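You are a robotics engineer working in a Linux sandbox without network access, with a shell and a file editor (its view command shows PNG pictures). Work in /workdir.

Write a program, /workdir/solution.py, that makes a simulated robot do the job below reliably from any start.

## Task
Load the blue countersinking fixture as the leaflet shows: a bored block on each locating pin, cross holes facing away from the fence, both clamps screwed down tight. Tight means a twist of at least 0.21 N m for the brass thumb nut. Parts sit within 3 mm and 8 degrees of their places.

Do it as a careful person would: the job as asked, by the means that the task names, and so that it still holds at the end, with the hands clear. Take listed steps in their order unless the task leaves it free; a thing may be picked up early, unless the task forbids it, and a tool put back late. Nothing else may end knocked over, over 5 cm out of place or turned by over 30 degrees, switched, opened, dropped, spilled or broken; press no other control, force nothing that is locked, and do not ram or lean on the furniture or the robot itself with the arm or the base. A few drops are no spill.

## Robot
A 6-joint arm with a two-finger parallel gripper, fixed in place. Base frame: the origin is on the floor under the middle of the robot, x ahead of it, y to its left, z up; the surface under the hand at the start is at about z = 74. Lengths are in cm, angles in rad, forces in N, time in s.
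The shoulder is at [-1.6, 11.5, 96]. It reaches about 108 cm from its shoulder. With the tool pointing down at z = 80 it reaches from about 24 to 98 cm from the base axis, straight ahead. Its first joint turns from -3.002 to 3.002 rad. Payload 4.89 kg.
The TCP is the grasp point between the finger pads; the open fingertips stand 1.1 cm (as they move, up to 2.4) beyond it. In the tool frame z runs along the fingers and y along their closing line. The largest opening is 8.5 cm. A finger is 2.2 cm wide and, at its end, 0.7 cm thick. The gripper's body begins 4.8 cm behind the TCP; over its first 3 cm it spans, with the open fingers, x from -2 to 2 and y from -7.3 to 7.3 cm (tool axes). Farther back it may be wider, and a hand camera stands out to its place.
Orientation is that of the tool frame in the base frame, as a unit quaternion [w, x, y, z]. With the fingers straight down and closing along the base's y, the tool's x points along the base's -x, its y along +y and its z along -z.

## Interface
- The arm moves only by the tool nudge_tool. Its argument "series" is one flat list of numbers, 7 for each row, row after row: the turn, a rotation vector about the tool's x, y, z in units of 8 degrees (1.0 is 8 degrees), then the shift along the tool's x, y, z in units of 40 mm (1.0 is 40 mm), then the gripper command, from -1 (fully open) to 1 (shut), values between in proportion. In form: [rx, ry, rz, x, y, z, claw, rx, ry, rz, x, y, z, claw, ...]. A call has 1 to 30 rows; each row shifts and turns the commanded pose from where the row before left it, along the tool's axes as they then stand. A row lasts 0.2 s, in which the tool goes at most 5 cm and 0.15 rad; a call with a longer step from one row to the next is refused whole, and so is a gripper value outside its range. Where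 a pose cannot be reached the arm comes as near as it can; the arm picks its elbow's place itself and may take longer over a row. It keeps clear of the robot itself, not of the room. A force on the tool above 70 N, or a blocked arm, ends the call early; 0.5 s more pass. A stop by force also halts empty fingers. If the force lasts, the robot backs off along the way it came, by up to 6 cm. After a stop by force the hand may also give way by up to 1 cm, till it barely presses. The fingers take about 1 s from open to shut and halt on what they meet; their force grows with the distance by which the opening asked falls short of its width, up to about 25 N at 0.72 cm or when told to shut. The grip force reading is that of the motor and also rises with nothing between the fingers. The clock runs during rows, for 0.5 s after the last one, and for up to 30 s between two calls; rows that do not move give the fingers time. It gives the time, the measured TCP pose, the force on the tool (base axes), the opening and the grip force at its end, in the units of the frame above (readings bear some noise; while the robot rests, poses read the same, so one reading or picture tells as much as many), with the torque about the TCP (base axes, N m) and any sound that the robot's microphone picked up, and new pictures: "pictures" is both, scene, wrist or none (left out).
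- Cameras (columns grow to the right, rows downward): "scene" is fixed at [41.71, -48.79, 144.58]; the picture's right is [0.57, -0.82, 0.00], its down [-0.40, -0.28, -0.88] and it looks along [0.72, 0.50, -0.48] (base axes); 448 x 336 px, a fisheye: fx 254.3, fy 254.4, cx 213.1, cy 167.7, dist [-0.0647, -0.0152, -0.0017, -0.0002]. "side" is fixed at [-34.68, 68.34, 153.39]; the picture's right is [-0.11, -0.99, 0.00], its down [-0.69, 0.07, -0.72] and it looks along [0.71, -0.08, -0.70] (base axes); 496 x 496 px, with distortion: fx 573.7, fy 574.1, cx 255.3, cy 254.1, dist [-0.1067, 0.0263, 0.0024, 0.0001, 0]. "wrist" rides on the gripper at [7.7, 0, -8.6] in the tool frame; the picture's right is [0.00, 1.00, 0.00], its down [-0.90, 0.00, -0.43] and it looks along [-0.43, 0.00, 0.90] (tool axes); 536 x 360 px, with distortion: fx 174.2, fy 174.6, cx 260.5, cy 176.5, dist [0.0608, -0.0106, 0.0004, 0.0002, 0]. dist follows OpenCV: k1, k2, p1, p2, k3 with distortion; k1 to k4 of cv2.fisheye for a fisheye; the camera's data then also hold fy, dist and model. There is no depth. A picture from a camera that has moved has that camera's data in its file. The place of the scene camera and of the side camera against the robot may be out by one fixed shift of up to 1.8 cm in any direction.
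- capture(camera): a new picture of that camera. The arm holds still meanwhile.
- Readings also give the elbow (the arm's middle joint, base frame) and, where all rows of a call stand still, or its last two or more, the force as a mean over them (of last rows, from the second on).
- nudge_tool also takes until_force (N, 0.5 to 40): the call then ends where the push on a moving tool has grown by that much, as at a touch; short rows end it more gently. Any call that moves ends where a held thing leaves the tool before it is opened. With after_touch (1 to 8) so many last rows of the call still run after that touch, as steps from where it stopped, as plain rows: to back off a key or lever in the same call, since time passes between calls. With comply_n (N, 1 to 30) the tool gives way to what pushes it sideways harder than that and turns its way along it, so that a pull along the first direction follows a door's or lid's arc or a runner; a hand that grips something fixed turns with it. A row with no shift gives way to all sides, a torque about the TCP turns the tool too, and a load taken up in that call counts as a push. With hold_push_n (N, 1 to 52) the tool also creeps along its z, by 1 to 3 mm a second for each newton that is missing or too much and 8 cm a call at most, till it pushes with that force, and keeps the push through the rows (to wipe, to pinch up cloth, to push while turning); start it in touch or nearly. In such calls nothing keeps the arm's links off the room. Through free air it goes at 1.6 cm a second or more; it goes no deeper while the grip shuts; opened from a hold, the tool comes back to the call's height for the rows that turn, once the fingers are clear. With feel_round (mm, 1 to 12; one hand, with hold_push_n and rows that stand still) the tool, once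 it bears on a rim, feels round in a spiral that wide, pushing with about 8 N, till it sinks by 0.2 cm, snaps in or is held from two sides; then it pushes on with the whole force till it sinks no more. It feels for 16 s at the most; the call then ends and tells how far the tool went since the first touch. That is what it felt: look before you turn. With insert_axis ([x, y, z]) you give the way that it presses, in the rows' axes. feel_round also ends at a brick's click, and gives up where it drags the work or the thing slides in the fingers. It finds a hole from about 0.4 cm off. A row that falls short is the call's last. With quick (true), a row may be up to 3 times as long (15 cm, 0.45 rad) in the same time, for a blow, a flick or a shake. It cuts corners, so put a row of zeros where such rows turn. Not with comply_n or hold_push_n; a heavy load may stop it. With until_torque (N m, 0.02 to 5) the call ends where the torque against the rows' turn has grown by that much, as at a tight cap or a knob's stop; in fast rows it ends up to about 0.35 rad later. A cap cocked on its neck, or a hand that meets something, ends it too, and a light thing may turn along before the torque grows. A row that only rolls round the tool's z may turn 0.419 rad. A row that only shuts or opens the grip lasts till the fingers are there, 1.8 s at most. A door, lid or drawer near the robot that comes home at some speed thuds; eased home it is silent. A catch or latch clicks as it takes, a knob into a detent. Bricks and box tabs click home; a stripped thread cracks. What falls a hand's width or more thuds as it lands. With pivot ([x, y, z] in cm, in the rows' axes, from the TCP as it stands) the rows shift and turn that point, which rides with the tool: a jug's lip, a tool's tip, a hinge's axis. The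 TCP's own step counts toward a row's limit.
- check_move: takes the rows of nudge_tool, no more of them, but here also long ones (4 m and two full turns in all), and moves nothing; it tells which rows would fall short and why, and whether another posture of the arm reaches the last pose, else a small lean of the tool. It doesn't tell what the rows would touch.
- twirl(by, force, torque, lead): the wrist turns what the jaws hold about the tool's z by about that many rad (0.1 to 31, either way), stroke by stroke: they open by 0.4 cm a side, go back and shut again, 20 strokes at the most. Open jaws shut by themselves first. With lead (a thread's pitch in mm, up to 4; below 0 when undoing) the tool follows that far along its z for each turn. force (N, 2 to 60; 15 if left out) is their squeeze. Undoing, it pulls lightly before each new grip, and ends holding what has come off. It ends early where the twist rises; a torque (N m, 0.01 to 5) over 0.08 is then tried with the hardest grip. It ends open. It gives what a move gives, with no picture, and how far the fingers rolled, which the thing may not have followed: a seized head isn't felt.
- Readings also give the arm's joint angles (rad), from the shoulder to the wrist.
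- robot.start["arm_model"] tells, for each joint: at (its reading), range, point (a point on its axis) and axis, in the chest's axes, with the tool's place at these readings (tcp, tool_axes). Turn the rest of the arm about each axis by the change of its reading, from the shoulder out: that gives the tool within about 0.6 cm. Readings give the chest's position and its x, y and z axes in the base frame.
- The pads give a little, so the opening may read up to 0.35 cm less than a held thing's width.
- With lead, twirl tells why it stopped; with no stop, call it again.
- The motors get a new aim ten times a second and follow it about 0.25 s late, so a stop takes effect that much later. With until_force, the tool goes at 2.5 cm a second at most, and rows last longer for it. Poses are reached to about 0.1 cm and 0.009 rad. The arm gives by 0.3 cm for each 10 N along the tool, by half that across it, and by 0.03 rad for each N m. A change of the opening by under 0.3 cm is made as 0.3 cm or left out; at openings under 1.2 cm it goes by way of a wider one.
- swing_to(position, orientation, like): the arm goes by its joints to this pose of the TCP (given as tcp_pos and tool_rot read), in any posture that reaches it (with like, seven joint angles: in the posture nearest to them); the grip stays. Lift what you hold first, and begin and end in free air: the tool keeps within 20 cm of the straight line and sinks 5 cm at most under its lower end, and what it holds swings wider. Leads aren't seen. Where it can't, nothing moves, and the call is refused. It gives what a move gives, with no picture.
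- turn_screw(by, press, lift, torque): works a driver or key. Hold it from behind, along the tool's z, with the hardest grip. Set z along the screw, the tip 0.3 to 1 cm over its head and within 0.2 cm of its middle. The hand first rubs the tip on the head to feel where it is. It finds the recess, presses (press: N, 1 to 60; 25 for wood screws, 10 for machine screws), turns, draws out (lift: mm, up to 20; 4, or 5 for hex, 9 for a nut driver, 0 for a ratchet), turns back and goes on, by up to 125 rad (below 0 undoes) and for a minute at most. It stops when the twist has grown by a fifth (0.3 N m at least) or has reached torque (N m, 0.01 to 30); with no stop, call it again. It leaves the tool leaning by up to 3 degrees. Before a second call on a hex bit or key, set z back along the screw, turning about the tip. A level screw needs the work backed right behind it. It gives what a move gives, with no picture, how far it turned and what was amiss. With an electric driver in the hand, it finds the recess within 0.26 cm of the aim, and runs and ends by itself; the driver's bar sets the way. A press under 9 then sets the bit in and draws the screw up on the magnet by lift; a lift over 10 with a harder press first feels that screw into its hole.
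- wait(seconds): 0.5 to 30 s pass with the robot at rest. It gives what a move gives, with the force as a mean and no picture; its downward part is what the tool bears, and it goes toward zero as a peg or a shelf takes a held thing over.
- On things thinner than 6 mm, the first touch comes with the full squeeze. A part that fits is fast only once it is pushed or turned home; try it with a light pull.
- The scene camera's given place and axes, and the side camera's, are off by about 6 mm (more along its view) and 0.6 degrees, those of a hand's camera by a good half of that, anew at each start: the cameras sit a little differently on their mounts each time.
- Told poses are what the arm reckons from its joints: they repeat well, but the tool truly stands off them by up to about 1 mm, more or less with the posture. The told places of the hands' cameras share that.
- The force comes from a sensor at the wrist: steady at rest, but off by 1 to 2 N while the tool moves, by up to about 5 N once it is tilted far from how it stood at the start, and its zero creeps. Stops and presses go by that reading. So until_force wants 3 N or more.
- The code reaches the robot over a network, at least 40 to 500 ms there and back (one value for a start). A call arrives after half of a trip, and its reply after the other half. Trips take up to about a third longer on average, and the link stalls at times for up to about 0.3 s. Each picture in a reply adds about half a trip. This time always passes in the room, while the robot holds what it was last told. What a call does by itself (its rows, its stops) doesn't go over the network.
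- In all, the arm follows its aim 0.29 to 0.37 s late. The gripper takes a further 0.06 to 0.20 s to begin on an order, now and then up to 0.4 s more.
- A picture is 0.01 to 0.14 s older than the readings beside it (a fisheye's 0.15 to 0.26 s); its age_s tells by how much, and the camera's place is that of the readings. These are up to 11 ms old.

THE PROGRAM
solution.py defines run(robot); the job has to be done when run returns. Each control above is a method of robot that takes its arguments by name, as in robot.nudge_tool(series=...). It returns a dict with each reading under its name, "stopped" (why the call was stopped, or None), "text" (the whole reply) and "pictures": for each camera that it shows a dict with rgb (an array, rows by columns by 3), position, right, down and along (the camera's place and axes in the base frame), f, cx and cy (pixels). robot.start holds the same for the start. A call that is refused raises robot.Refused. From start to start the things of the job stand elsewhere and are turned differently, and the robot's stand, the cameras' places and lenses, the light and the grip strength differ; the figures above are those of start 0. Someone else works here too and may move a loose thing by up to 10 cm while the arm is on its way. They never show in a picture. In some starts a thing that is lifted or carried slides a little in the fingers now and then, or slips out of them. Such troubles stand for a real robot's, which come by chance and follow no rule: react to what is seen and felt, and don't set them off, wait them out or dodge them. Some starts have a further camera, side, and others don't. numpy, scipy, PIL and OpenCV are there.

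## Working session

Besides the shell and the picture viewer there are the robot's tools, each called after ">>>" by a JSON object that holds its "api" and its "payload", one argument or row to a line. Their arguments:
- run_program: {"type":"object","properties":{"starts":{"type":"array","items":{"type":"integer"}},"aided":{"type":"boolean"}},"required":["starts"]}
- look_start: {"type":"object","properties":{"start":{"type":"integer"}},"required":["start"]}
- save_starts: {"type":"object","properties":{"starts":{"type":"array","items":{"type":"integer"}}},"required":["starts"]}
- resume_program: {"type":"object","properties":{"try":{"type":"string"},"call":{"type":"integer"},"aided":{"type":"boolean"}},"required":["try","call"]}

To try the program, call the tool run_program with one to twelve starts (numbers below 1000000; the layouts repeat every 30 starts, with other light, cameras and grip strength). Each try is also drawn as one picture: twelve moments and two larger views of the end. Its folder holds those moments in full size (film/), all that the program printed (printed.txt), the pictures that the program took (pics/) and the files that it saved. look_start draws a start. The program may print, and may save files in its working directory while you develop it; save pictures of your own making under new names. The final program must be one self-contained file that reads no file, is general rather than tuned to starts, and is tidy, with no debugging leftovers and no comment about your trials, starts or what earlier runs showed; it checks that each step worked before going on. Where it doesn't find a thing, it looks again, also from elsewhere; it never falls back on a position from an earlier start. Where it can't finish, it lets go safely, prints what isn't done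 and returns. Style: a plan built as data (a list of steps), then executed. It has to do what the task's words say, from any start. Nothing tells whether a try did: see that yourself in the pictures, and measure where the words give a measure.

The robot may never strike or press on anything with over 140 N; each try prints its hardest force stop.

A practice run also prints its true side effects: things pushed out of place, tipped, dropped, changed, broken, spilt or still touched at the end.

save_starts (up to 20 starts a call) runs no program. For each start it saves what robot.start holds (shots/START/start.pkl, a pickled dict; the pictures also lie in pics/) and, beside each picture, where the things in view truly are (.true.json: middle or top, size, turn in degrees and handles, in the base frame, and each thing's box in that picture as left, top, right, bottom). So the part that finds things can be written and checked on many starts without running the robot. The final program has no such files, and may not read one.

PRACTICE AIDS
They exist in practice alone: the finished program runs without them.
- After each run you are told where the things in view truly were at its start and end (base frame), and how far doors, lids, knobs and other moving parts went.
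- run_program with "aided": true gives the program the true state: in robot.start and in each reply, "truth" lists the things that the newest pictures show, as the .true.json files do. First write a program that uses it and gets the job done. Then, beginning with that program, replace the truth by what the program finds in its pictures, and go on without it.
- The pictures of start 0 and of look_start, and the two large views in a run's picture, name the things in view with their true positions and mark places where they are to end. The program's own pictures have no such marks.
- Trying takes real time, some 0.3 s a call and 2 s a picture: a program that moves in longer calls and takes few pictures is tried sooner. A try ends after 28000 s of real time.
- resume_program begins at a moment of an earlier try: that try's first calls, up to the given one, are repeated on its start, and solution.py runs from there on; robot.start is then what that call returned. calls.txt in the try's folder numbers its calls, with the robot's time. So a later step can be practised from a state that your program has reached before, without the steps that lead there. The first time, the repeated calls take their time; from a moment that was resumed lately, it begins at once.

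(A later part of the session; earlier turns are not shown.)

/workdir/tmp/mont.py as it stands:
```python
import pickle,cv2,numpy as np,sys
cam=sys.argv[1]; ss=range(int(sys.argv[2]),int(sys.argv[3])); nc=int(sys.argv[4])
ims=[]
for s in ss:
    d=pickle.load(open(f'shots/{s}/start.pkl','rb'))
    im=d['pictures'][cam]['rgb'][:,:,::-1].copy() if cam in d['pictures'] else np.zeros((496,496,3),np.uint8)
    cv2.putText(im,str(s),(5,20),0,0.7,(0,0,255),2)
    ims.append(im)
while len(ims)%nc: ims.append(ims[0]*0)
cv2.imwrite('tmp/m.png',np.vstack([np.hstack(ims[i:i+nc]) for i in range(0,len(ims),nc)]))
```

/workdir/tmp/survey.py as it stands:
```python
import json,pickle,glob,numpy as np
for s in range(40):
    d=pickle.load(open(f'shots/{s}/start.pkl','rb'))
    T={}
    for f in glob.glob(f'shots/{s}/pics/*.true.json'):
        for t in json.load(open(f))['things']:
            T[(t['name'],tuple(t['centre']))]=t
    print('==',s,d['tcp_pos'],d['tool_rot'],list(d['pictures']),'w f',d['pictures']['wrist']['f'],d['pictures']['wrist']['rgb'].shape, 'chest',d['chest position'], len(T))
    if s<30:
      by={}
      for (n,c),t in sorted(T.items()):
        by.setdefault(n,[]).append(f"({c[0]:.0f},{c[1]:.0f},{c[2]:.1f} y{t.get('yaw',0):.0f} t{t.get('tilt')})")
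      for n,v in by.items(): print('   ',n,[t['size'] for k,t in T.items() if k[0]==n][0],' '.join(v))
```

View /workdir/tmp/m.png

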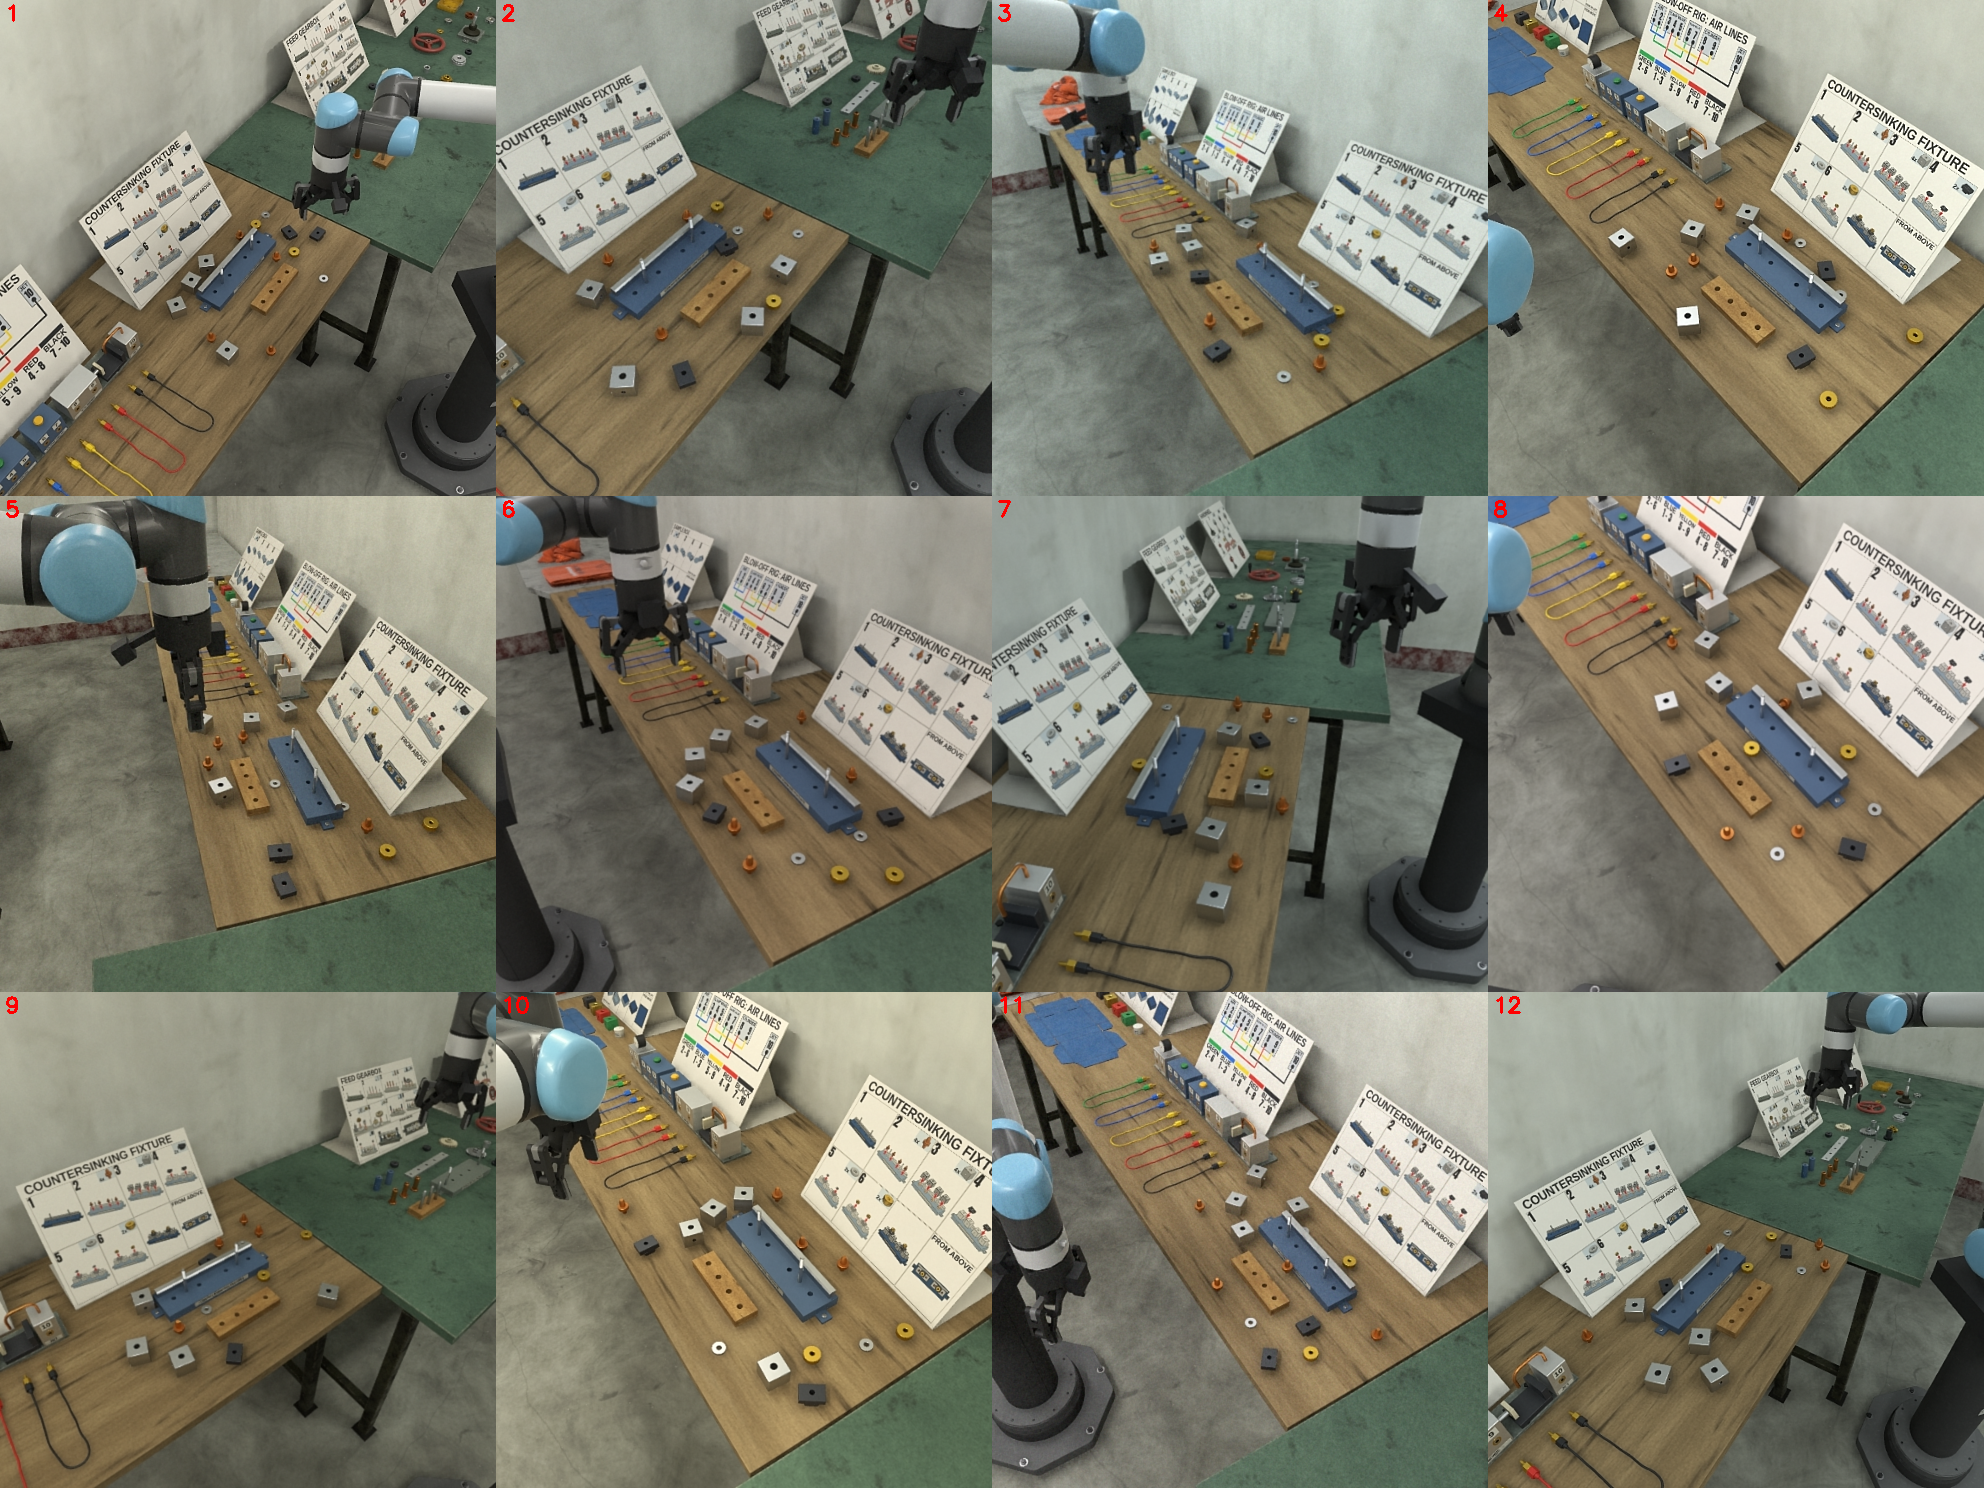

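```bash
cd /workdir; sed -i "s/t\['size'\] for/t.get('size') for/" tmp/survey.py; python3 tmp/survey.py | sed -n '/== 23/,$p' | cut -c1-170; python3 tmp/mont.py side 13 30 5
```

```text
== 23 [33.04, -36.72, 108.31] [0.0, 0.0, 1.0, 0.0] ['scene', 'wrist', 'side'] w f 174.2 (360, 536, 3) chest [-0.0, -0.02, 95.99] 16
    black air line None (53,-26,74.3 y0 tNone)
    bored steel block [4.2, 4.2, 3.6] (18,-48,75.8 y-178 t0) (38,-36,75.8 y-50 t0) (42,-46,75.8 y63 t0) (52,-58,75.8 y-18 t0)
    brass thumb nut [3.0, 3.0, 1.7] (32,-79,74.8 y33 t0) (45,-65,74.8 y12 t0)
    bridge clamp [4.4, 3.0, 2.0] (10,-61,75.0 y-58 t0) (15,-86,75.0 y130 t0)
    locating pin [2.4, 2.4, 4.0] (27,-62,76.0 y-180 t0) (29,-43,76.0 y-128 t0) (34,-47,76.0 y-28 t0) (65,-62,76.0 y117 t0)
    locating pin stand [16.8, 4.8, 2.0] (23,-56,75.0 y-135 t0)
    thick washer [2.5, 2.5, 0.5] (16,-80,74.2 y-117 t0) (39,-73,74.2 y1 t0)
== 24 [21.66, 37.44, 102.65] [0.0, 0.0, 1.0, 0.0] ['scene', 'wrist', 'side'] w f 174.2 (360, 536, 3) chest [0.02, -0.01, 96.0] 15
    bored steel block [4.2, 4.2, 3.6] (8,69,75.8 y-121 t0) (9,79,75.8 y79 t0) (19,70,75.8 y132 t0) (28,78,75.8 y57 t0)
    brass thumb nut [3.0, 3.0, 1.7] (42,36,74.8 y151 t0) (48,43,74.8 y33 t0)
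    bridge clamp [4.4, 3.0, 2.0] (52,48,75.0 y12 t0) (62,51,75.0 y-51 t0)
    locating pin [2.4, 2.4, 4.0] (37,41,76.0 y33 t0) (39,78,76.0 y46 t0) (52,64,75.2 y-48 t90) (56,63,76.0 y21 t0)
    locating pin stand [16.8, 4.8, 2.0] (31,55,75.0 y-45 t0)
    thick washer [2.5, 2.5, 0.5] (35,35,74.2 y-111 t0) (48,71,74.2 y96 t0)
== 25 [39.24, 40.68, 105.38] [0.0, 0.0, 1.0, 0.0] ['scene', 'wrist', 'side'] w f 174.2 (360, 536, 3) chest [-0.0, -0.01, 96.0] 15
    bored steel block [4.2, 4.2, 3.6] (9,69,75.8 y-109 t0) (19,62,75.8 y122 t0) (28,84,75.8 y-21 t0) (36,80,75.8 y53 t0)
    brass thumb nut [3.0, 3.0, 1.7] (50,62,74.8 y107 t0) (59,48,74.8 y44 t0)
    bridge clamp [4.4, 3.0, 2.0] (44,69,75.0 y65 t0) (51,37,75.0 y-108 t0)
    locating pin [2.4, 2.4, 4.0] (30,47,76.0 y-172 t0) (33,40,76.0 y-178 t0) (43,37,76.0 y115 t0) (44,44,76.0 y-164 t0)
    locating pin stand [16.8, 4.8, 2.0] (31,55,75.0 y-45 t0)
    thick washer [2.5, 2.5, 0.5] (26,50,74.2 y-22 t0) (51,50,74.2 y-119 t0)
== 26 [10.57, 59.89, 111.82] [-0.001, 0.0, 1.0, 0.001] ['scene', 'wrist', 'side'] w f 174.2 (360, 536, 3) chest [-0.01, 0.01, 96.0] 15
    bored steel block [4.2, 4.2, 3.6] (18,92,75.8 y-110 t0) (23,68,75.8 y-126 t0) (28,88,75.8 y-141 t0) (32,56,75.8 y-130 t0)
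    brass thumb nut [3.0, 3.0, 1.7] (57,66,74.8 y-63 t0) (69,62,74.8 y75 t0)
    bridge clamp [4.4, 3.0, 2.0] (52,79,75.0 y-90 t0) (53,47,75.0 y-31 t0)
    locating pin [2.4, 2.4, 4.0] (17,73,76.0 y105 t0) (31,74,75.2 y129 t114) (38,91,76.0 y-12 t0) (43,89,76.0 y-30 t0)
    locating pin stand [16.8, 4.8, 2.0] (34,66,75.0 y-45 t0)
    thick washer [2.5, 2.5, 0.5] (37,50,74.2 y142 t0) (52,60,74.2 y-92 t0)
== 27 [-14.15, 46.65, 108.36] [0.0, 0.001, 1.0, 0.0] ['scene', 'wrist', 'side'] w f 174.2 (360, 536, 3) chest [-0.0, 0.01, 95.98] 14
    bored steel block [4.2, 4.2, 3.6] (10,76,75.8 y-63 t0) (14,70,75.8 y-135 t0) (24,88,75.8 y-79 t0) (42,74,75.8 y150 t0)
    brass thumb nut [3.0, 3.0, 1.7] (39,56,74.8 y-130 t0) (49,69,74.8 y82 t0)
    bridge clamp [4.4, 3.0, 2.0] (44,45,75.0 y173 t0) (57,55,75.0 y-102 t0)
    locating pin [2.4, 2.4, 4.0] (6,69,76.0 y-76 t0) (37,82,76.0 y-114 t0) (50,52,75.2 y-139 t114) (50,49,76.0 y-179 t0)
    thick washer [2.5, 2.5, 0.5] (26,51,74.2 y125 t0) (52,43,74.2 y75 t0)
== 28 [30.01, 39.74, 112.25] [-0.001, 0.0, 1.0, 0.0] ['scene', 'wrist', 'side'] w f 174.2 (360, 536, 3) chest [-0.0, -0.01, 96.02] 14
    bored steel block [4.2, 4.2, 3.6] (-2,85,75.8 y110 t0) (5,79,75.8 y58 t0) (7,87,75.8 y63 t0) (34,75,75.8 y100 t0)
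    brass thumb nut [3.0, 3.0, 1.7] (39,48,74.8 y27 t0) (43,60,74.8 y123 t0)
    bridge clamp [4.4, 3.0, 2.0] (0,74,75.0 y-14 t0) (3,64,75.0 y50 t0)
    locating pin [2.4, 2.4, 4.0] (6,70,76.0 y-24 t0) (24,64,76.0 y44 t0) (24,85,76.0 y-17 t0) (42,65,76.0 y-17 t0)
    thick washer [2.5, 2.5, 0.5] (30,39,74.2 y-12 t0) (34,51,74.2 y116 t0)
== 29 [-14.53, 54.11, 112.32] [0.0, 0.0, 1.0, 0.0] ['scene', 'wrist', 'side'] w f 174.2 (360, 536, 3) chest [0.01, 0.0, 95.99] 14
    bored steel block [4.2, 4.2, 3.6] (-9,92,75.8 y139 t0) (2,83,75.8 y124 t0) (8,69,75.8 y-43 t0) (11,92,75.8 y-134 t0)
    brass thumb nut [3.0, 3.0, 1.7] (13,61,74.8 y45 t0) (28,84,74.8 y-4 t0)
    bridge clamp [4.4, 3.0, 2.0] (26,48,75.0 y146 t0) (35,49,75.0 y152 t0)
    locating pin [2.4, 2.4, 4.0] (16,76,76.0 y-168 t0) (25,70,75.2 y-50 t114) (25,90,76.0 y-175 t0) (34,87,76.0 y-121 t0)
    thick washer [2.5, 2.5, 0.5] (30,57,74.2 y-2 t0) (38,56,74.2 y-106 t0)
== 30 [44.68, 25.81, 111.17] [0.001, 0.001, 1.0, 0.001] ['scene', 'wrist', 'side'] w f 174.2 (360, 536, 3) chest [0.01, -0.0, 96.0] 14
== 31 [8.95, 61.58, 108.07] [0.0, 0.0, 1.0, 0.0] ['scene', 'wrist', 'side'] w f 174.2 (360, 536, 3) chest [-0.01, -0.0, 96.01] 15
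== 32 [25.25, 44.25, 112.21] [0.0, 0.0, 1.0, 0.0] ['scene', 'wrist', 'side'] w f 174.2 (360, 536, 3) chest [0.01, 0.01, 96.0] 14
== 33 [22.22, 60.56, 106.62] [0.0, 0.0, 1.0, 0.0] ['scene', 'wrist', 'side'] w f 174.2 (360, 536, 3) chest [-0.01, -0.01, 96.01] 15
== 34 [62.06, -8.76, 106.25] [0.0, 0.0, 1.0, 0.0] ['scene', 'wrist', 'side'] w f 174.2 (360, 536, 3) chest [-0.01, 0.01, 96.01] 16
== 35 [55.76, -5.55, 108.31] [0.001, -0.001, 1.0, -0.001] ['scene', 'wrist', 'side'] w f 174.2 (360, 536, 3) chest [0.0, -0.02, 96.01] 16
== 36 [14.0, 58.4, 106.29] [0.0, 0.001, 1.0, 0.0] ['scene', 'wrist', 'side'] w f 174.2 (360, 536, 3) chest [0.01, 0.0, 96.01] 16
== 37 [-22.03, 45.74, 110.79] [0.0, 0.0, 1.0, 0.0] ['scene', 'wrist', 'side'] w f 174.2 (360, 536, 3) chest [-0.02, -0.01, 96.01] 14
== 38 [3.01, 44.35, 107.56] [0.0, 0.0, 1.0, 0.002] ['scene', 'wrist', 'side'] w f 174.2 (360, 536, 3) chest [-0.01, -0.0, 96.02] 15
== 39 [4.87, 50.61, 102.85] [0.0, 0.0, 1.0, 0.0] ['scene', 'wrist', 'side'] w f 174.2 (360, 536, 3) chest [0.01, 0.01, 96.0] 15
```

View /workdir/tmp/m.png

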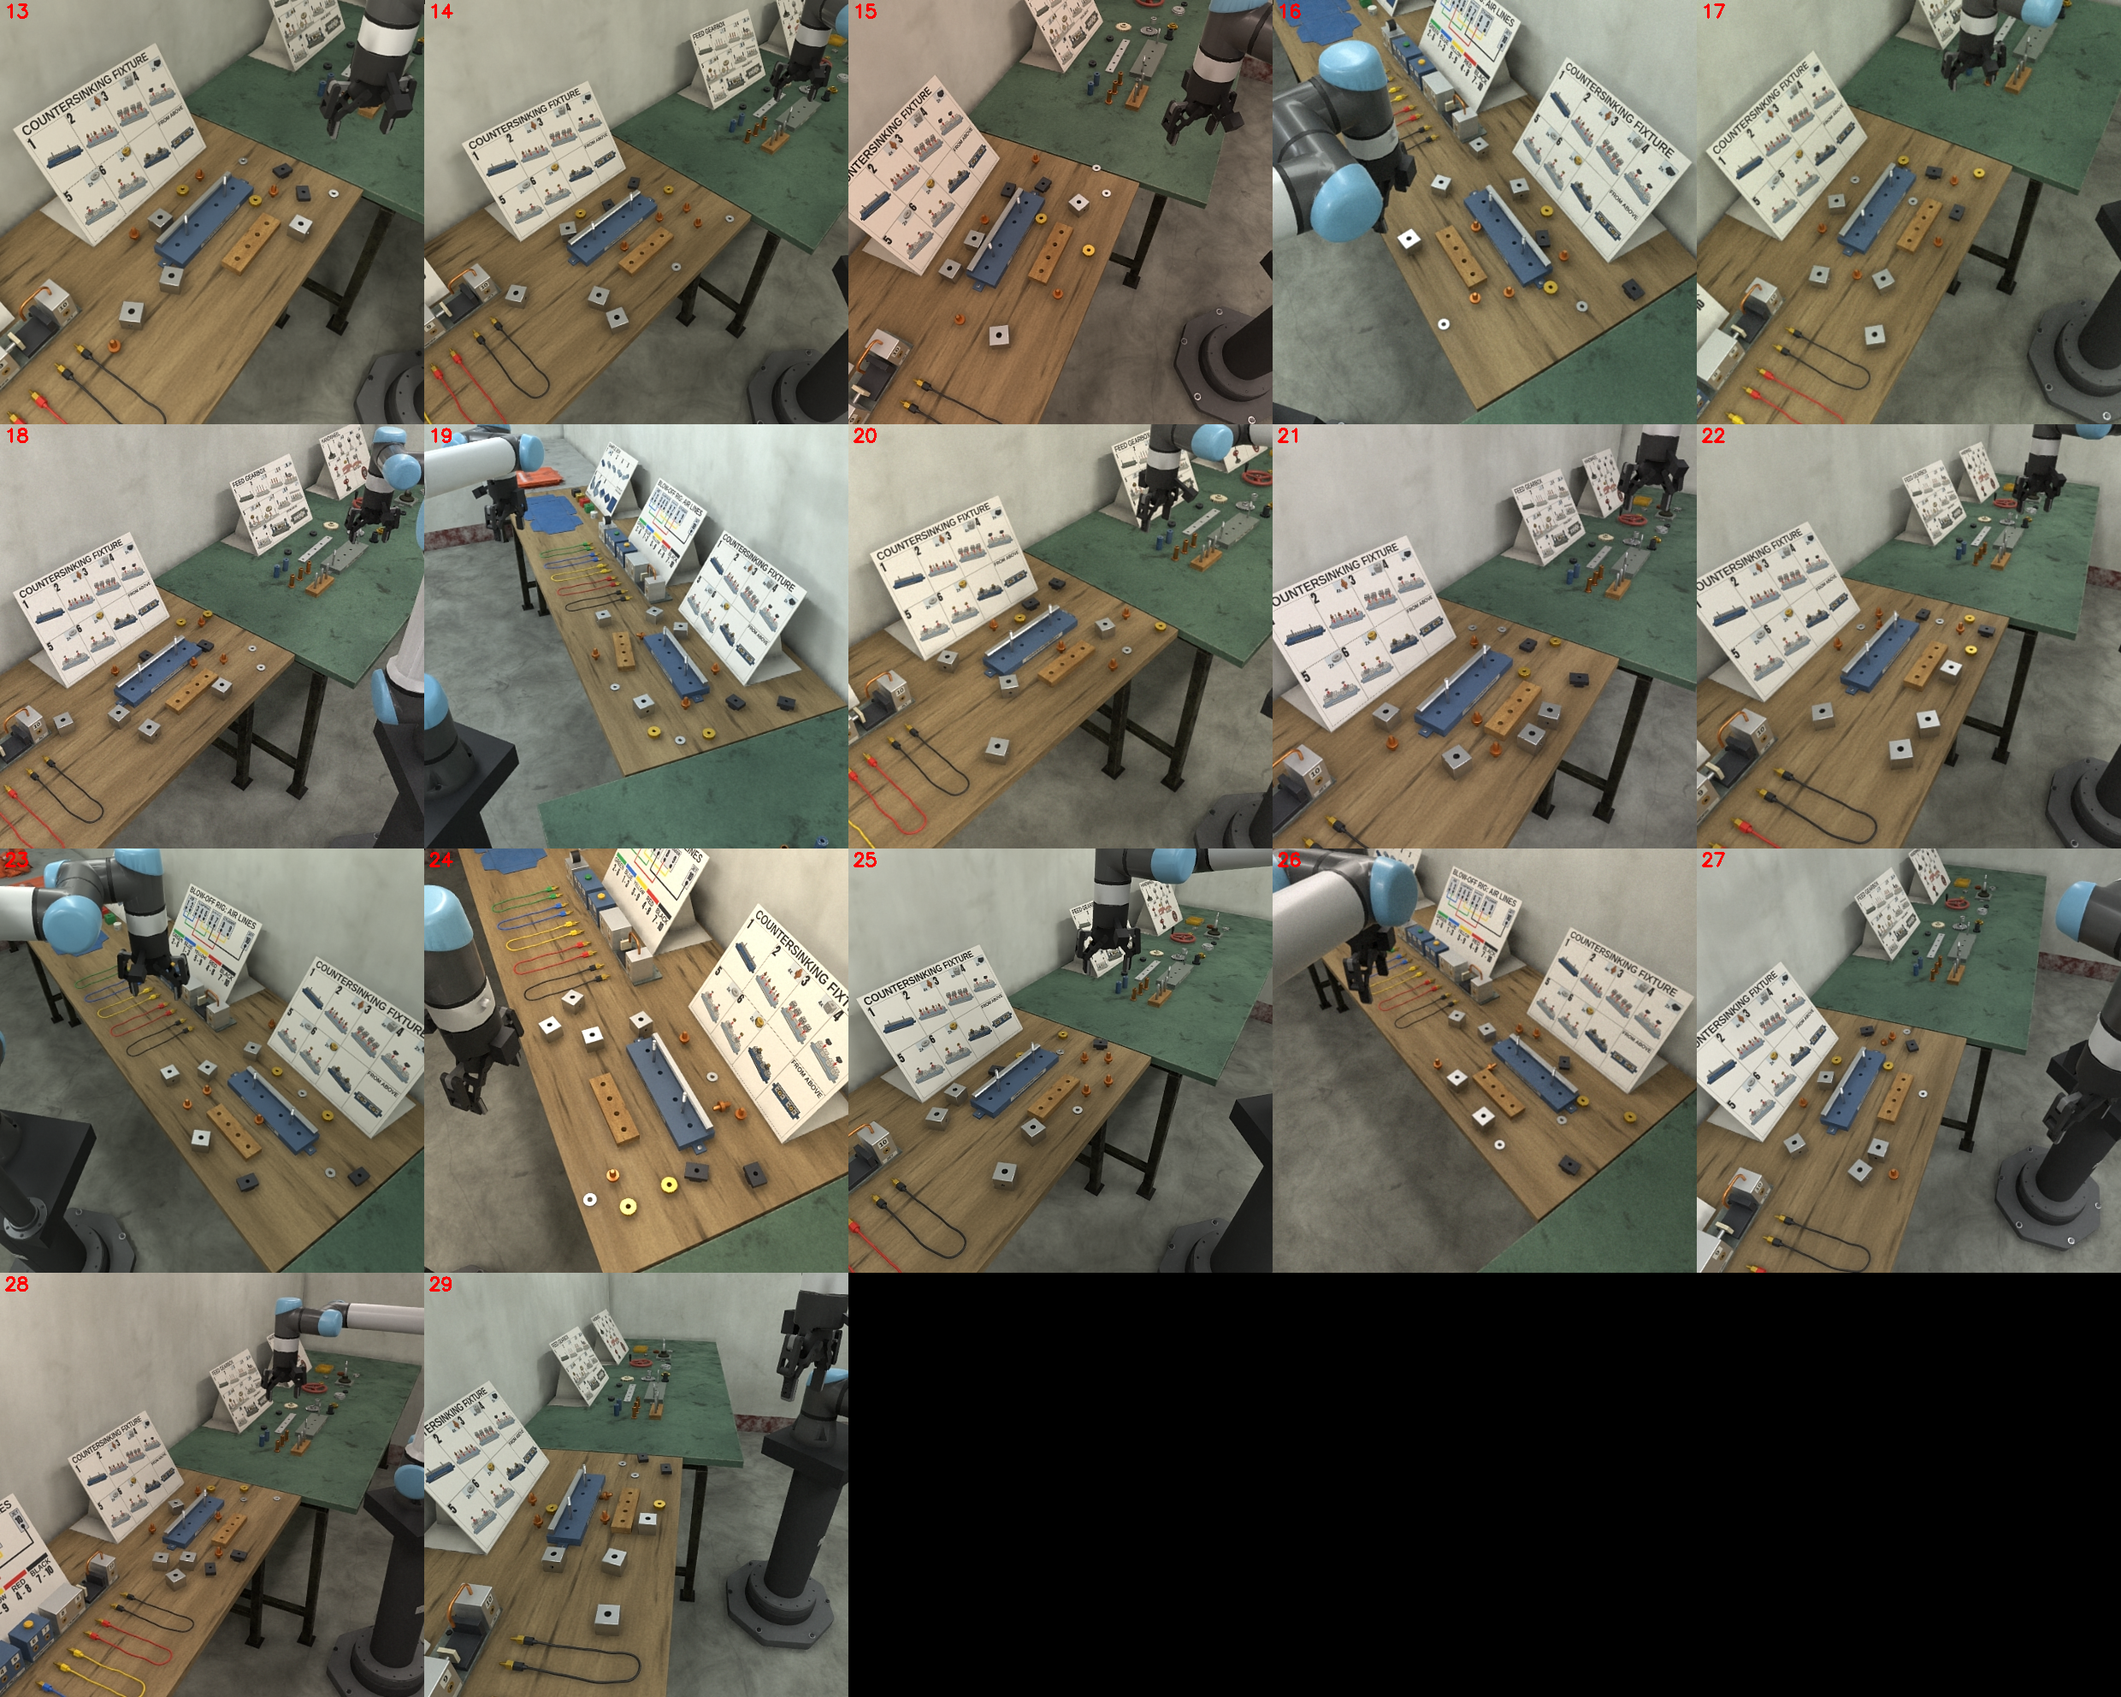

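```bash
cd /workdir; mkdir -p dev; cat > dev/base.py <<'E'
import numpy as np, cv2, pickle, math
from scipy.spatial.transform import Rotation as Rot
def q2R(q): return Rot.from_quat([q[1],q[2],q[3],q[0]]).as_matrix()
def R2q(R):
    x,y,z,w=Rot.from_matrix(R).as_quat(); return [w,x,y,z]
def down(yaw,tilt=0.0):
    "camera side (tool +x) points along -[cos yaw, sin yaw]; tilt>0 swings the fingers toward yaw"
    R0=np.array([[-1,0,0],[0,1,0],[0,0,-1.]])
    return Rot.from_euler('z',yaw).as_matrix()@Rot.from_euler('y',-tilt).as_matrix()@R0
class Arm:
    def __init__(s,robot):
        s.r=robot; s.last=robot.start; s.grip=-1.0; s.log=[]
    @property
    def p(s): return np.array(s.last['tcp_pos'],float)
    @property
    def R(s): return q2R(s.last['tool_rot'])
    def rows(s,p,R,step=4.0,rstep=0.13,grip=None):
        p0,R0=s.p,s.R
        if grip is not None: s.grip=grip
        rv=Rot.from_matrix(R0.T@R).as_rotvec()
        n=max(1,int(math.ceil(max(np.linalg.norm(p-p0)/step,np.linalg.norm(rv)/rstep))))
        out=[]
        for k in range(n):
            Rk=R0@Rot.from_rotvec(rv*k/n).as_matrix()
            out.append(list(rv/n/np.radians(8))+list(Rk.T@(p-p0)/n/4.0)+[s.grip])
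        return out
    def send(s,rows,**kw):
        for i in range(0,len(rows),30):
            s.last=s.r.nudge_tool(series=[float(v) for r in rows[i:i+30] for v in r],**kw)
            if s.last['stopped']: print('STOP',s.last['stopped']); break
        return s.last
    def go(s,p,R=None,step=4.0,grip=None,**kw):
        p=np.array(p,float); R=s.R if R is None else R
        r=s.send(s.rows(p,R,step,grip=grip),**kw)
        print('go',np.round(p,2),'err',np.round(s.p-p,2),np.round(np.degrees(Rot.from_matrix(s.R@R.T).as_rotvec()),2),'t',r['t'],'F',r['force'])
        return r
    def snap(s,tag='',cam='wrist'):
        r=s.r.capture(camera=cam)
        d=dict(r['pictures'][cam]); d.update(tag=tag,tcp=r.get('tcp_pos'),rot=r.get('tool_rot'),truth=r.get('truth'),width=r.get('width'),last={k:v for k,v in s.last.items() if k!='pictures'})
        s.log.append(d); return r
    def save(s): pickle.dump(s.log,open('log.pkl','wb'))
E
cat dev/base.py > solution.py; cat >> solution.py <<'E'
def run(robot):
    a=Arm(robot)
    print(robot.start.keys())
    r=a.snap('start'); print(r.keys()); print(r['text']); print(r['truth'])
    y=np.radians(45)
    r=a.go([38,56,100],down(y)); print(r['text'])
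    a.go([38,56,100],down(y))
    a.snap('over')
    u=np.array([np.cos(y),np.sin(y),0]); v=np.array([-np.sin(y),np.cos(y),0])
    for k in (-12,-4,4,12):
        a.go(np.array([46,70,92])+v*k,down(y,0.5)); a.snap('leaf')
    a.go([38,56,95],down(y))
    for nm,c in [('block',(23.7,52)),('clamp',(40.6,33.1)),('nut',(51.8,37.3)),('pin',(55.9,51.2)),('lying',(43.7,72.7)),('pin',(23.3,73.3)),('washer',(28.8,43.1))]:
        c=np.array([*c,0.])
        a.go(c+[0,0,90],down(y))
        a.go(c+[0,0,81],down(y)); a.snap(nm)
        a.go(c+[0,0,90],down(y))
    a.go([40,33,90],down(y))
    a.go(np.array([40.6,33.1,78])-u*4,down(y,0.7)); a.snap('clamp side')
    a.go([40,33,90],down(y))
    a.go(np.array([51.8,37.3,78])-u*4,down(y,0.7)); a.snap('nut side')
    a.go([40,33,90],down(y))
    a.go(np.array([23.3,73.3,78])-u*4,down(y,0.7)); a.snap('pin side')
    a.go([20,70,90],down(y))
    a.go(np.array([38,63,86]),down(y,0.0)); a.snap('fix')
    a.go(np.array([36,60,84]),down(y,0.5)); a.snap('fix')
    a.go([36,60,95],down(y))
    a.save()
E
```

```text
(no output)
```

>>> {"api": "run_program", "payload": {
  "starts": [0],
  "aided": true
}}

```text
start 0: the program ran to its end; ended at 69 s after 56 calls; force stops 0; side effects: none; picture: runs/003_start0/film.png
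truly, at the start (base frame, cm): locating pin middle [55.9, 51.2, 76.0], turned -109.0 degrees; bored steel block middle [24.0, 88.9, 75.8], turned 87.0 degrees; locating pin middle [23.3, 73.3, 76.0], turned -13.0 degrees; bored steel block middle [17.2, 63.7, 75.8], turned -22.0 degrees; locating pin middle [43.7, 72.7, 75.2], turned -41.0 degrees; bored steel block middle [23.7, 52.0, 75.8], turned 51.0 degrees; locating pin middle [10.8, 77.8, 76.0], turned 125.0 degrees; bored steel block middle [32.7, 81.7, 75.8], turned -160.0 degrees; bridge clamp middle [75.6, 54.1, 75.0], turned -108.0 degrees; thick washer middle [63.5, 55.7, 74.2], turned 41.0 degrees; bridge clamp middle [40.6, 33.1, 75.0], turned 41.0 degrees; thick washer middle [28.8, 43.1, 74.2], turned -170.0 degrees; brass thumb nut middle [56.5, 62.1, 74.8], turned 36.0 degrees; brass thumb nut middle [51.8, 37.3, 74.8], turned -20.0 degrees; locating pin stand middle [30.9, 54.9, 75.0], turned -45.0 degrees
truly, at the end (base frame, cm): locating pin middle [55.9, 51.2, 76.0], turned -109.0 degrees; bored steel block middle [24.0, 88.9, 75.8], turned 87.0 degrees; locating pin middle [23.3, 73.3, 76.0], turned -13.0 degrees; bored steel block middle [17.2, 63.7, 75.8], turned -22.0 degrees; locating pin middle [43.7, 72.7, 75.2], turned -41.0 degrees; bored steel block middle [23.7, 52.0, 75.8], turned 51.0 degrees; locating pin middle [10.8, 77.8, 76.0], turned 125.0 degrees; bored steel block middle [32.7, 81.7, 75.8], turned -160.0 degrees; bridge clamp middle [75.6, 54.1, 75.0], turned -108.0 degrees; thick washer middle [63.5, 55.7, 74.2], turned 41.0 degrees; bridge clamp middle [40.6, 33.1, 75.0], turned 41.0 degrees; thick washer middle [28.8, 43.1, 74.2], turned -170.0 degrees; brass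 thumb nut middle [56.5, 62.1, 74.8], turned 36.0 degrees; brass thumb nut middle [51.8, 37.3, 74.8], turned -20.0 degrees; locating pin stand middle [30.9, 54.9, 75.0], turned -45.0 degrees; fixture leaflet middle [56.8, 83.2, 87.3], turned -45.0 degrees
 t 16.9 F [0.1, 0.0, -0.6]
go [40.6 33.1 90. ] err [ 0.11 -0.03 -0.01] [0.17 0.19 0.03] t 19.1 F [-0.1, -0.1, 0.1]
go [40.6 33.1 81. ] err [0.11 0.09 0.  ] [-0.34 -0.39  0.03] t 20.5 F [-0.2, 0.1, 0.2]
go [40.6 33.1 90. ] err [-0.13 -0.12  0.  ] [ 0.19 -0.17  0.03] t 22.1 F [0.0, 0.0, 0.0]
go [51.8 37.3 90. ] err [ 0.09  0.11 -0.07] [-0.09  0.21  0.03] t 23.7 F [0.0, 0.0, 0.3]
go [51.8 37.3 81. ] err [-0.07  0.    0.03] [-0.04  0.11  0.03] t 25.1 F [0.6, 0.0, 0.5]
go [51.8 37.3 90. ] err [ 0.02 -0.04 -0.01] [ 0.19 -0.17  0.03] t 26.7 F [-0.4, 0.1, 0.2]
go [55.9 51.2 90. ] err [-0.05  0.03 -0.04] [-0.11 -0.04  0.13] t 28.4 F [-0.1, -0.2, 0.0]
go [55.9 51.2 81. ] err [-0.01  0.05  0.  ] [ 0.04 -0.11  0.03] t 29.7 F [0.0, -0.3, 0.6]
go [55.9 51.2 90. ] err [ 0.06 -0.01 -0.02] [-0.19  0.17  0.03] t 31.4 F [0.2, -0.2, -0.2]
go [43.7 72.7 90. ] err [0.08 0.01 0.06] [0.11 0.04 0.03] t 33.6 F [0.1, -0.1, -0.2]
go [43.7 72.7 81. ] err [-0.03  0.02  0.05] [ 0.26 -0.02  0.03] t 35.0 F [0.3, 0.1, 0.7]
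go [43.7 72.7 90. ] err [0.03 0.05 0.06] [-0.15  0.06  0.03] t 36.6 F [0.4, -0.2, 0.3]
go [23.3 73.3 90. ] err [0.04 0.02 0.01] [-0.17 -0.19  0.03] t 38.6 F [0.4, -0.2, 0.2]
go [23.3 73.3 81. ] err [-0.01  0.03 -0.03] [ 0.26 -0.02  0.03] t 40.2 F [0.0, -0.1, 0.4]
go [23.3 73.3 90. ] err [0.03 0.07 0.01] [-0.15  0.06 -0.48] t 41.8 F [0.2, 0.1, 0.0]
go [28.8 43.1 90. ] err [ 0.07 -0.08 -0.08] [0.11 0.04 0.03] t 44.2 F [0.2, 0.1, -0.3]
go [28.8 43.1 81. ] err [0.01 0.01 0.02] [-0.26  0.02  0.13] t 45.6 F [0.3, -0.1, 0.4]
go [28.8 43.1 90. ] err [-0.01 -0.03  0.01] [ 0.19 -0.17  0.13] t 47.2 F [0.4, 0.1, -0.3]
go [40. 33. 90.] err [ 0.09 -0.02 -0.08] [0.21 0.09 0.03] t 48.8 F [-0.2, 0.3, 0.0]
go [37.77 30.27 78.  ] err [-0.09 -0.05  0.09] [-0.31  0.36  0.02] t 50.8 F [-0.2, -0.8, 1.1]
go [40. 33. 90.] err [-0.02  0.05  0.02] [ 0.13 -0.32  0.13] t 53.2 F [0.1, -0.1, 0.0]
go [48.97 34.47 78.  ] err [-0.03 -0.05 -0.02] [-0.12  0.09 -0.23] t 55.2 F [-0.7, -1.1, 0.9]
go [40. 33. 90.] err [-0.04 -0.1  -0.02] [ 0.19 -0.17  0.03] t 57.6 F [-0.2, 0.1, -0.3]
go [20.47 70.47 78.  ] err [-0.07  0.06 -0.06] [-0.16  0.47 -0.19] t 60.6 F [-0.2, -1.3, 0.9]
go [20. 70. 90.] err [0.02 0.01 0.  ] [ 0.09 -0.21  0.18] t 63.0 F [0.0, -0.1, 0.2]
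go [38. 63. 86.] err [ 0.01 -0.08  0.  ] [0.11 0.04 0.18] t 64.8 F [-0.3, -0.1, 0.1]
go [36. 60. 84.] err [0.02 0.06 0.  ] [ 0.24 -0.08 -0.16] t 66.6 F [-0.3, -1.0, 0.9]
go [36. 60. 95.] err [-0.02  0.09  0.02] [-0.41  0.08 -0.08] t 68.5 F [0.0, 0.1, 0.2]
```

```bash
cd /workdir; ls runs/003_start0 runs/003_start0/pics | head -30; head -c 3500 runs/003_start0/printed.txt | cut -c1-600; head -20 runs/003_start0/calls.txt | cut -c1-200; cat > dev/sheet.py <<'E'
import pickle,cv2,numpy as np,sys
L=pickle.load(open(sys.argv[1],'rb'))
idx=eval(sys.argv[2]); nc=int(sys.argv[3]); sc=float(sys.argv[4])
crop=eval(sys.argv[5]) if len(sys.argv)>5 else None
ims=[]
for i in idx:
    im=L[i]['rgb'][:,:,::-1].copy()
    if crop: im=im[crop[1]:crop[3],crop[0]:crop[2]]
    im=cv2.resize(im,None,fx=sc,fy=sc,interpolation=cv2.INTER_CUBIC)
    cv2.putText(im,f"{i} {L[i].get('tag','')}",(5,20),0,0.6,(0,0,255),2)
    ims.append(im)
while len(ims)%nc: ims.append(ims[0]*0)
cv2.imwrite('/workdir/tmp/m.png',np.vstack([np.hstack(ims[i:i+nc]) for i in range(0,len(ims),nc)]))
E
python3 dev/sheet.py runs/003_start0/log.pkl "range(2,6)" 2 1.8
```

```text
runs/003_start0:
calls.txt
film
film.png
log.pkl
pics
printed.txt
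solution.py

runs/003_start0/pics:
000_scene.json
000_scene.png
000_side.json
000_side.png
000_wrist.json
000_wrist.png
001_wrist.json
001_wrist.png
004_wrist.json
004_wrist.png
007_wrist.json
007_wrist.png
009_wrist.json
009_wrist.png
011_wrist.json
011_wrist.png
013_wrist.json
013_wrist.png
018_wrist.json
018_wrist.png
dict_keys(['stopped', 'text', 't', 'tcp_pos', 'tool_rot', 'force', 'torque', 'width', 'finger_force', 'joint angles', 'elbow', 'chest position', 'chest axes', 'truth', 'pictures', 'arm_model'])
dict_keys(['stopped', 'text', 'taken', 'truth', 'pictures'])
taken
[{'name': 'locating pin', 'centre': [55.9, 51.2, 76.0], 'size': [2.4, 2.4, 4.0], 'yaw': -109.0, 'tilt': 0, 'foot_top_z': [74.0, 78.0]}, {'name': 'bored steel block', 'centre': [24.0, 88.9, 75.8], 'size': [4.2, 4.2, 3.6], 'yaw': 87.0, 'tilt': 0, 'foot_top_z': [74.0, 77.6]}, {'name': 'locating pin', 'centre': [23.3, 73.3, 76.0], 'size': [2.4, 2.4, 4.0], 'yaw': -13.0, 'tilt': 0, 'foot_top_z': [74.0, 78.0]}, {'name': 'bored steel block', 'centre': [17.2, 63.7, 75.8], 'size': [4.2, 4.2, 3.6], 'yaw': -22.0, 'tilt': 0, 'foot_top_z': [74.0, 77.6]}, {'name': 'locating pin', 'centre': [43.7, 72.7, 75.2]
go [ 38.  56. 100.] err [-0.03  0.04 -0.01] [-0.24  0.27  0.18] t 2.4 F [0.2, -0.3, 0.2]
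t: 2.4
tcp_pos: [37.97, 56.04, 99.99]
tool_rot: [-0.003, -0.384, 0.923, -0.001]
force: [0.2, -0.3, 0.2]
torque: [0.06, 0.03, 0.0]
width: 8.53
finger_force: 0.2
joint angles: [0.843, 0.379, 0.0, 1.484, 1.855, 1.569, 0.054]
elbow: [15.9, 12.19, 135.51]
joints allow a turn about the tool's z of: [2.967, -2.967]
chest position: [0.02, -0.01, 96.0]
chest axes: [[1.0, 0.0001, 0.0], [-0.0001, 1.0, 0.0], [0.0, 0.0, 1.0]]
go [ 38.  56. 100.] err [ 0.05 -0.05 -0.03] [ 0.19 -0.17  0.03] t 3.4 F [-0.2, 0.2, 0.4]
go [54.49 61.51 92.  ] err [-0.03 -0.06  0.1 ] [-0.16  0.03 -0.26] t 5.4 F [-0.6, -0.7, 0.3]
go [48.83 67.17 92.  ] err [ 0.    0.03 -0.02] [0.15 0.01 0.06] t 7.1 F [0.0, -0.8, 0.6]
go [43.17 72.83 92.  ] err [-0.02  0.01  0.  ] [-0.02  0.06  0.15] t 8.7 F [-0.1, -1.0, 0.2]
go [37.51 78.49 92.  ] err [ 0.02  0.01 -0.03] [-0.01 -0.18 -0.  ] t 10.1 F [-0.1, -0.9, 0.2]
go [38. 56. 95.] err [-0.03  0.    0.03] [ 0.45 -0.19  0.13] t 12.3 F [-0.1, -0.6, 0.4]
go [23.7 52.  90. ] err [-0.02 -0.01  0.07] [-0.42 -0.18  0.03] t 13.9 F [0.1, 0.1, 0.2]
go [23.7 52.  81. ] err [-0.06 -0.03 -0.05] [-0.13  0
1 0.1 s capture
2 2.4 s nudge_tool
3 3.4 s nudge_tool
4 3.5 s capture
5 5.4 s nudge_tool
6 5.5 s capture
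7 7.1 s nudge_tool
8 7.3 s capture
9 8.7 s nudge_tool
10 8.8 s capture
11 10.1 s nudge_tool
12 10.2 s capture
13 12.3 s nudge_tool
14 13.9 s nudge_tool
15 15.3 s nudge_tool
16 15.4 s capture
17 16.9 s nudge_tool
18 19.1 s nudge_tool
19 20.5 s nudge_tool
20 20.7 s capture
```

View /workdir/tmp/m.png

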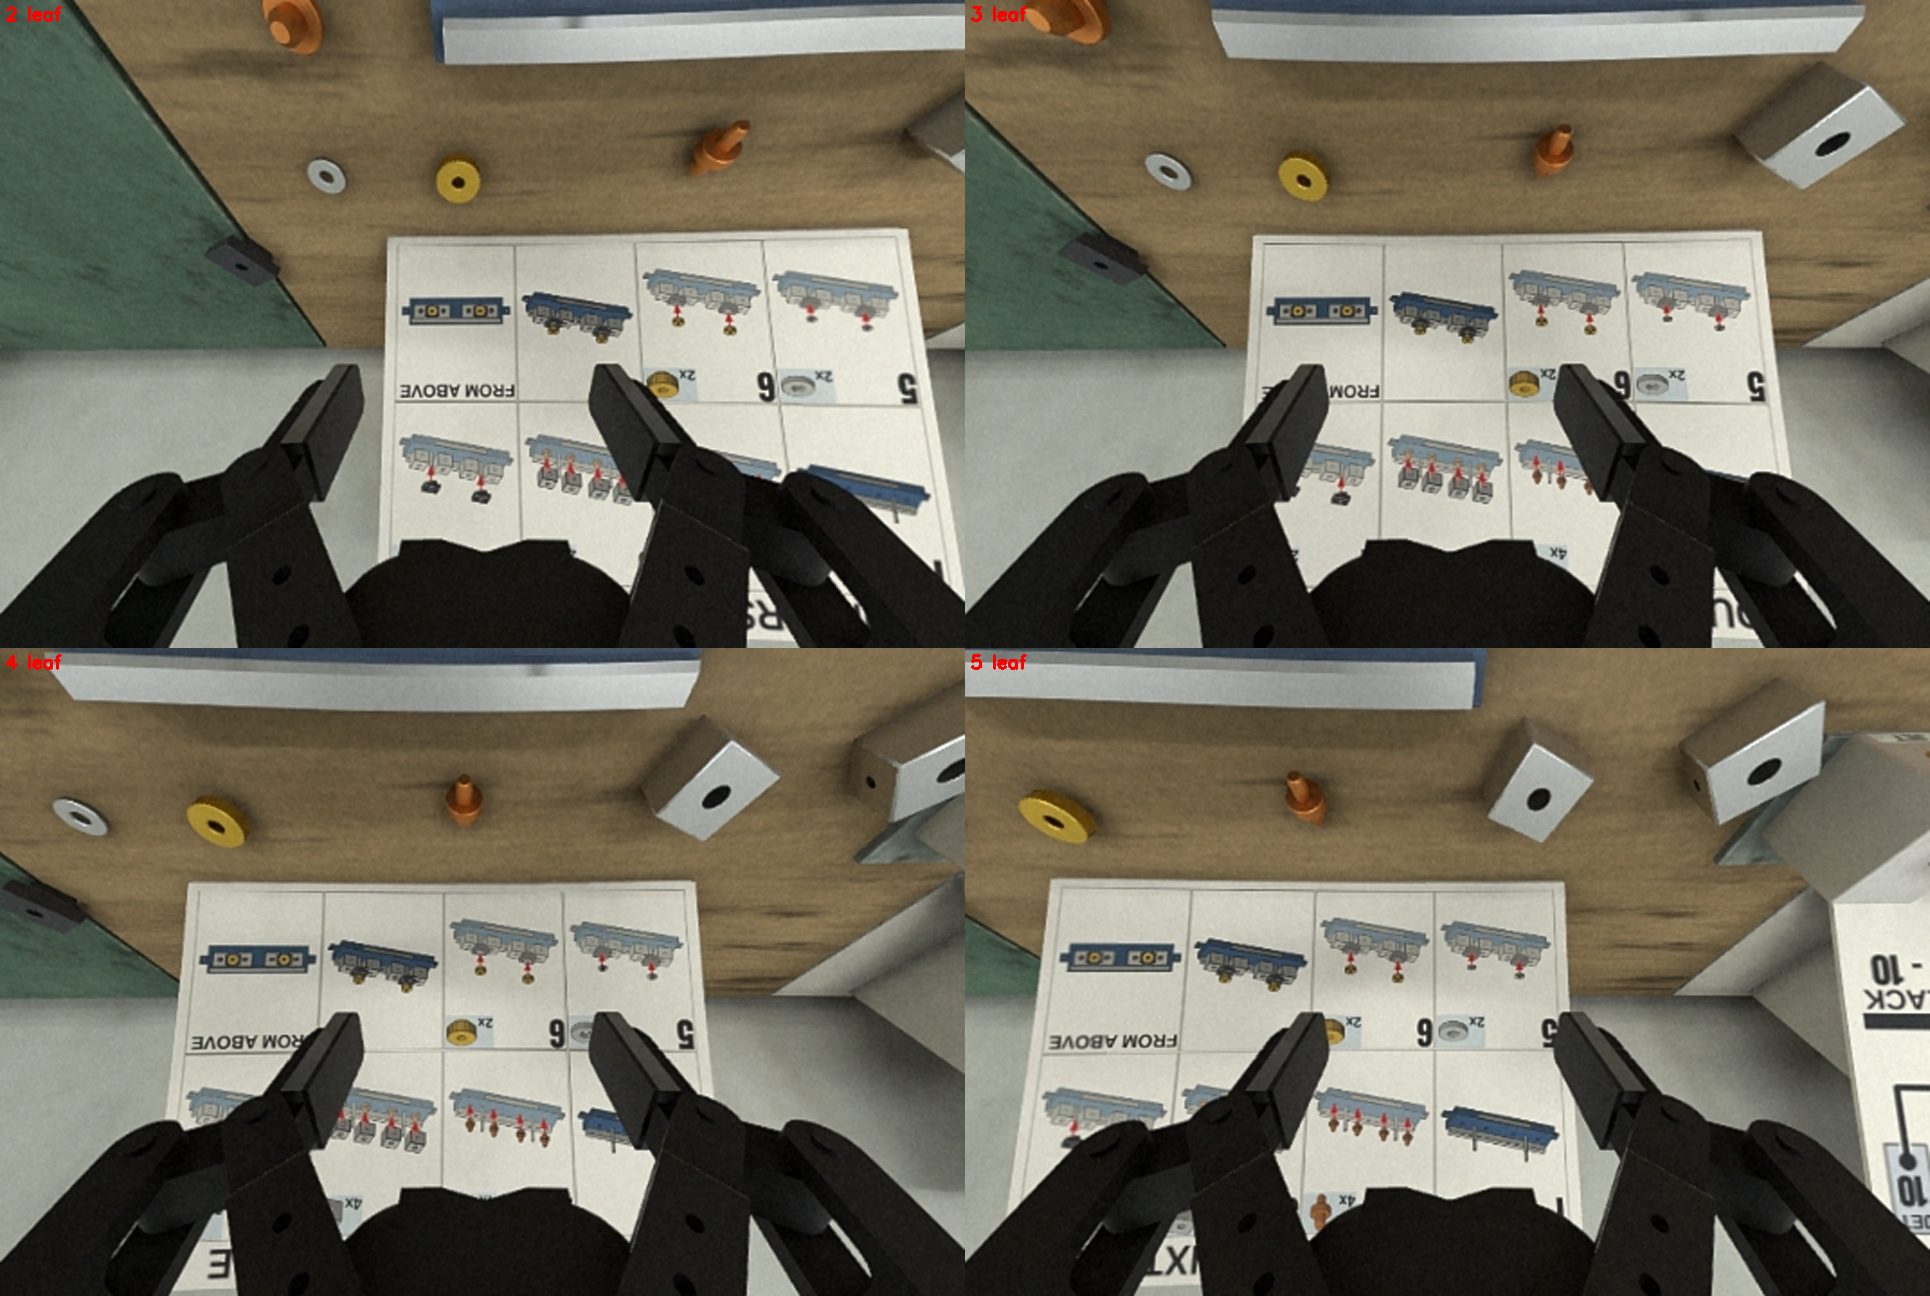

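```bash
cd /workdir; python3 dev/sheet.py runs/003_start0/log.pkl "range(6,18)" 3 1.25
```

```text
(no output)
```

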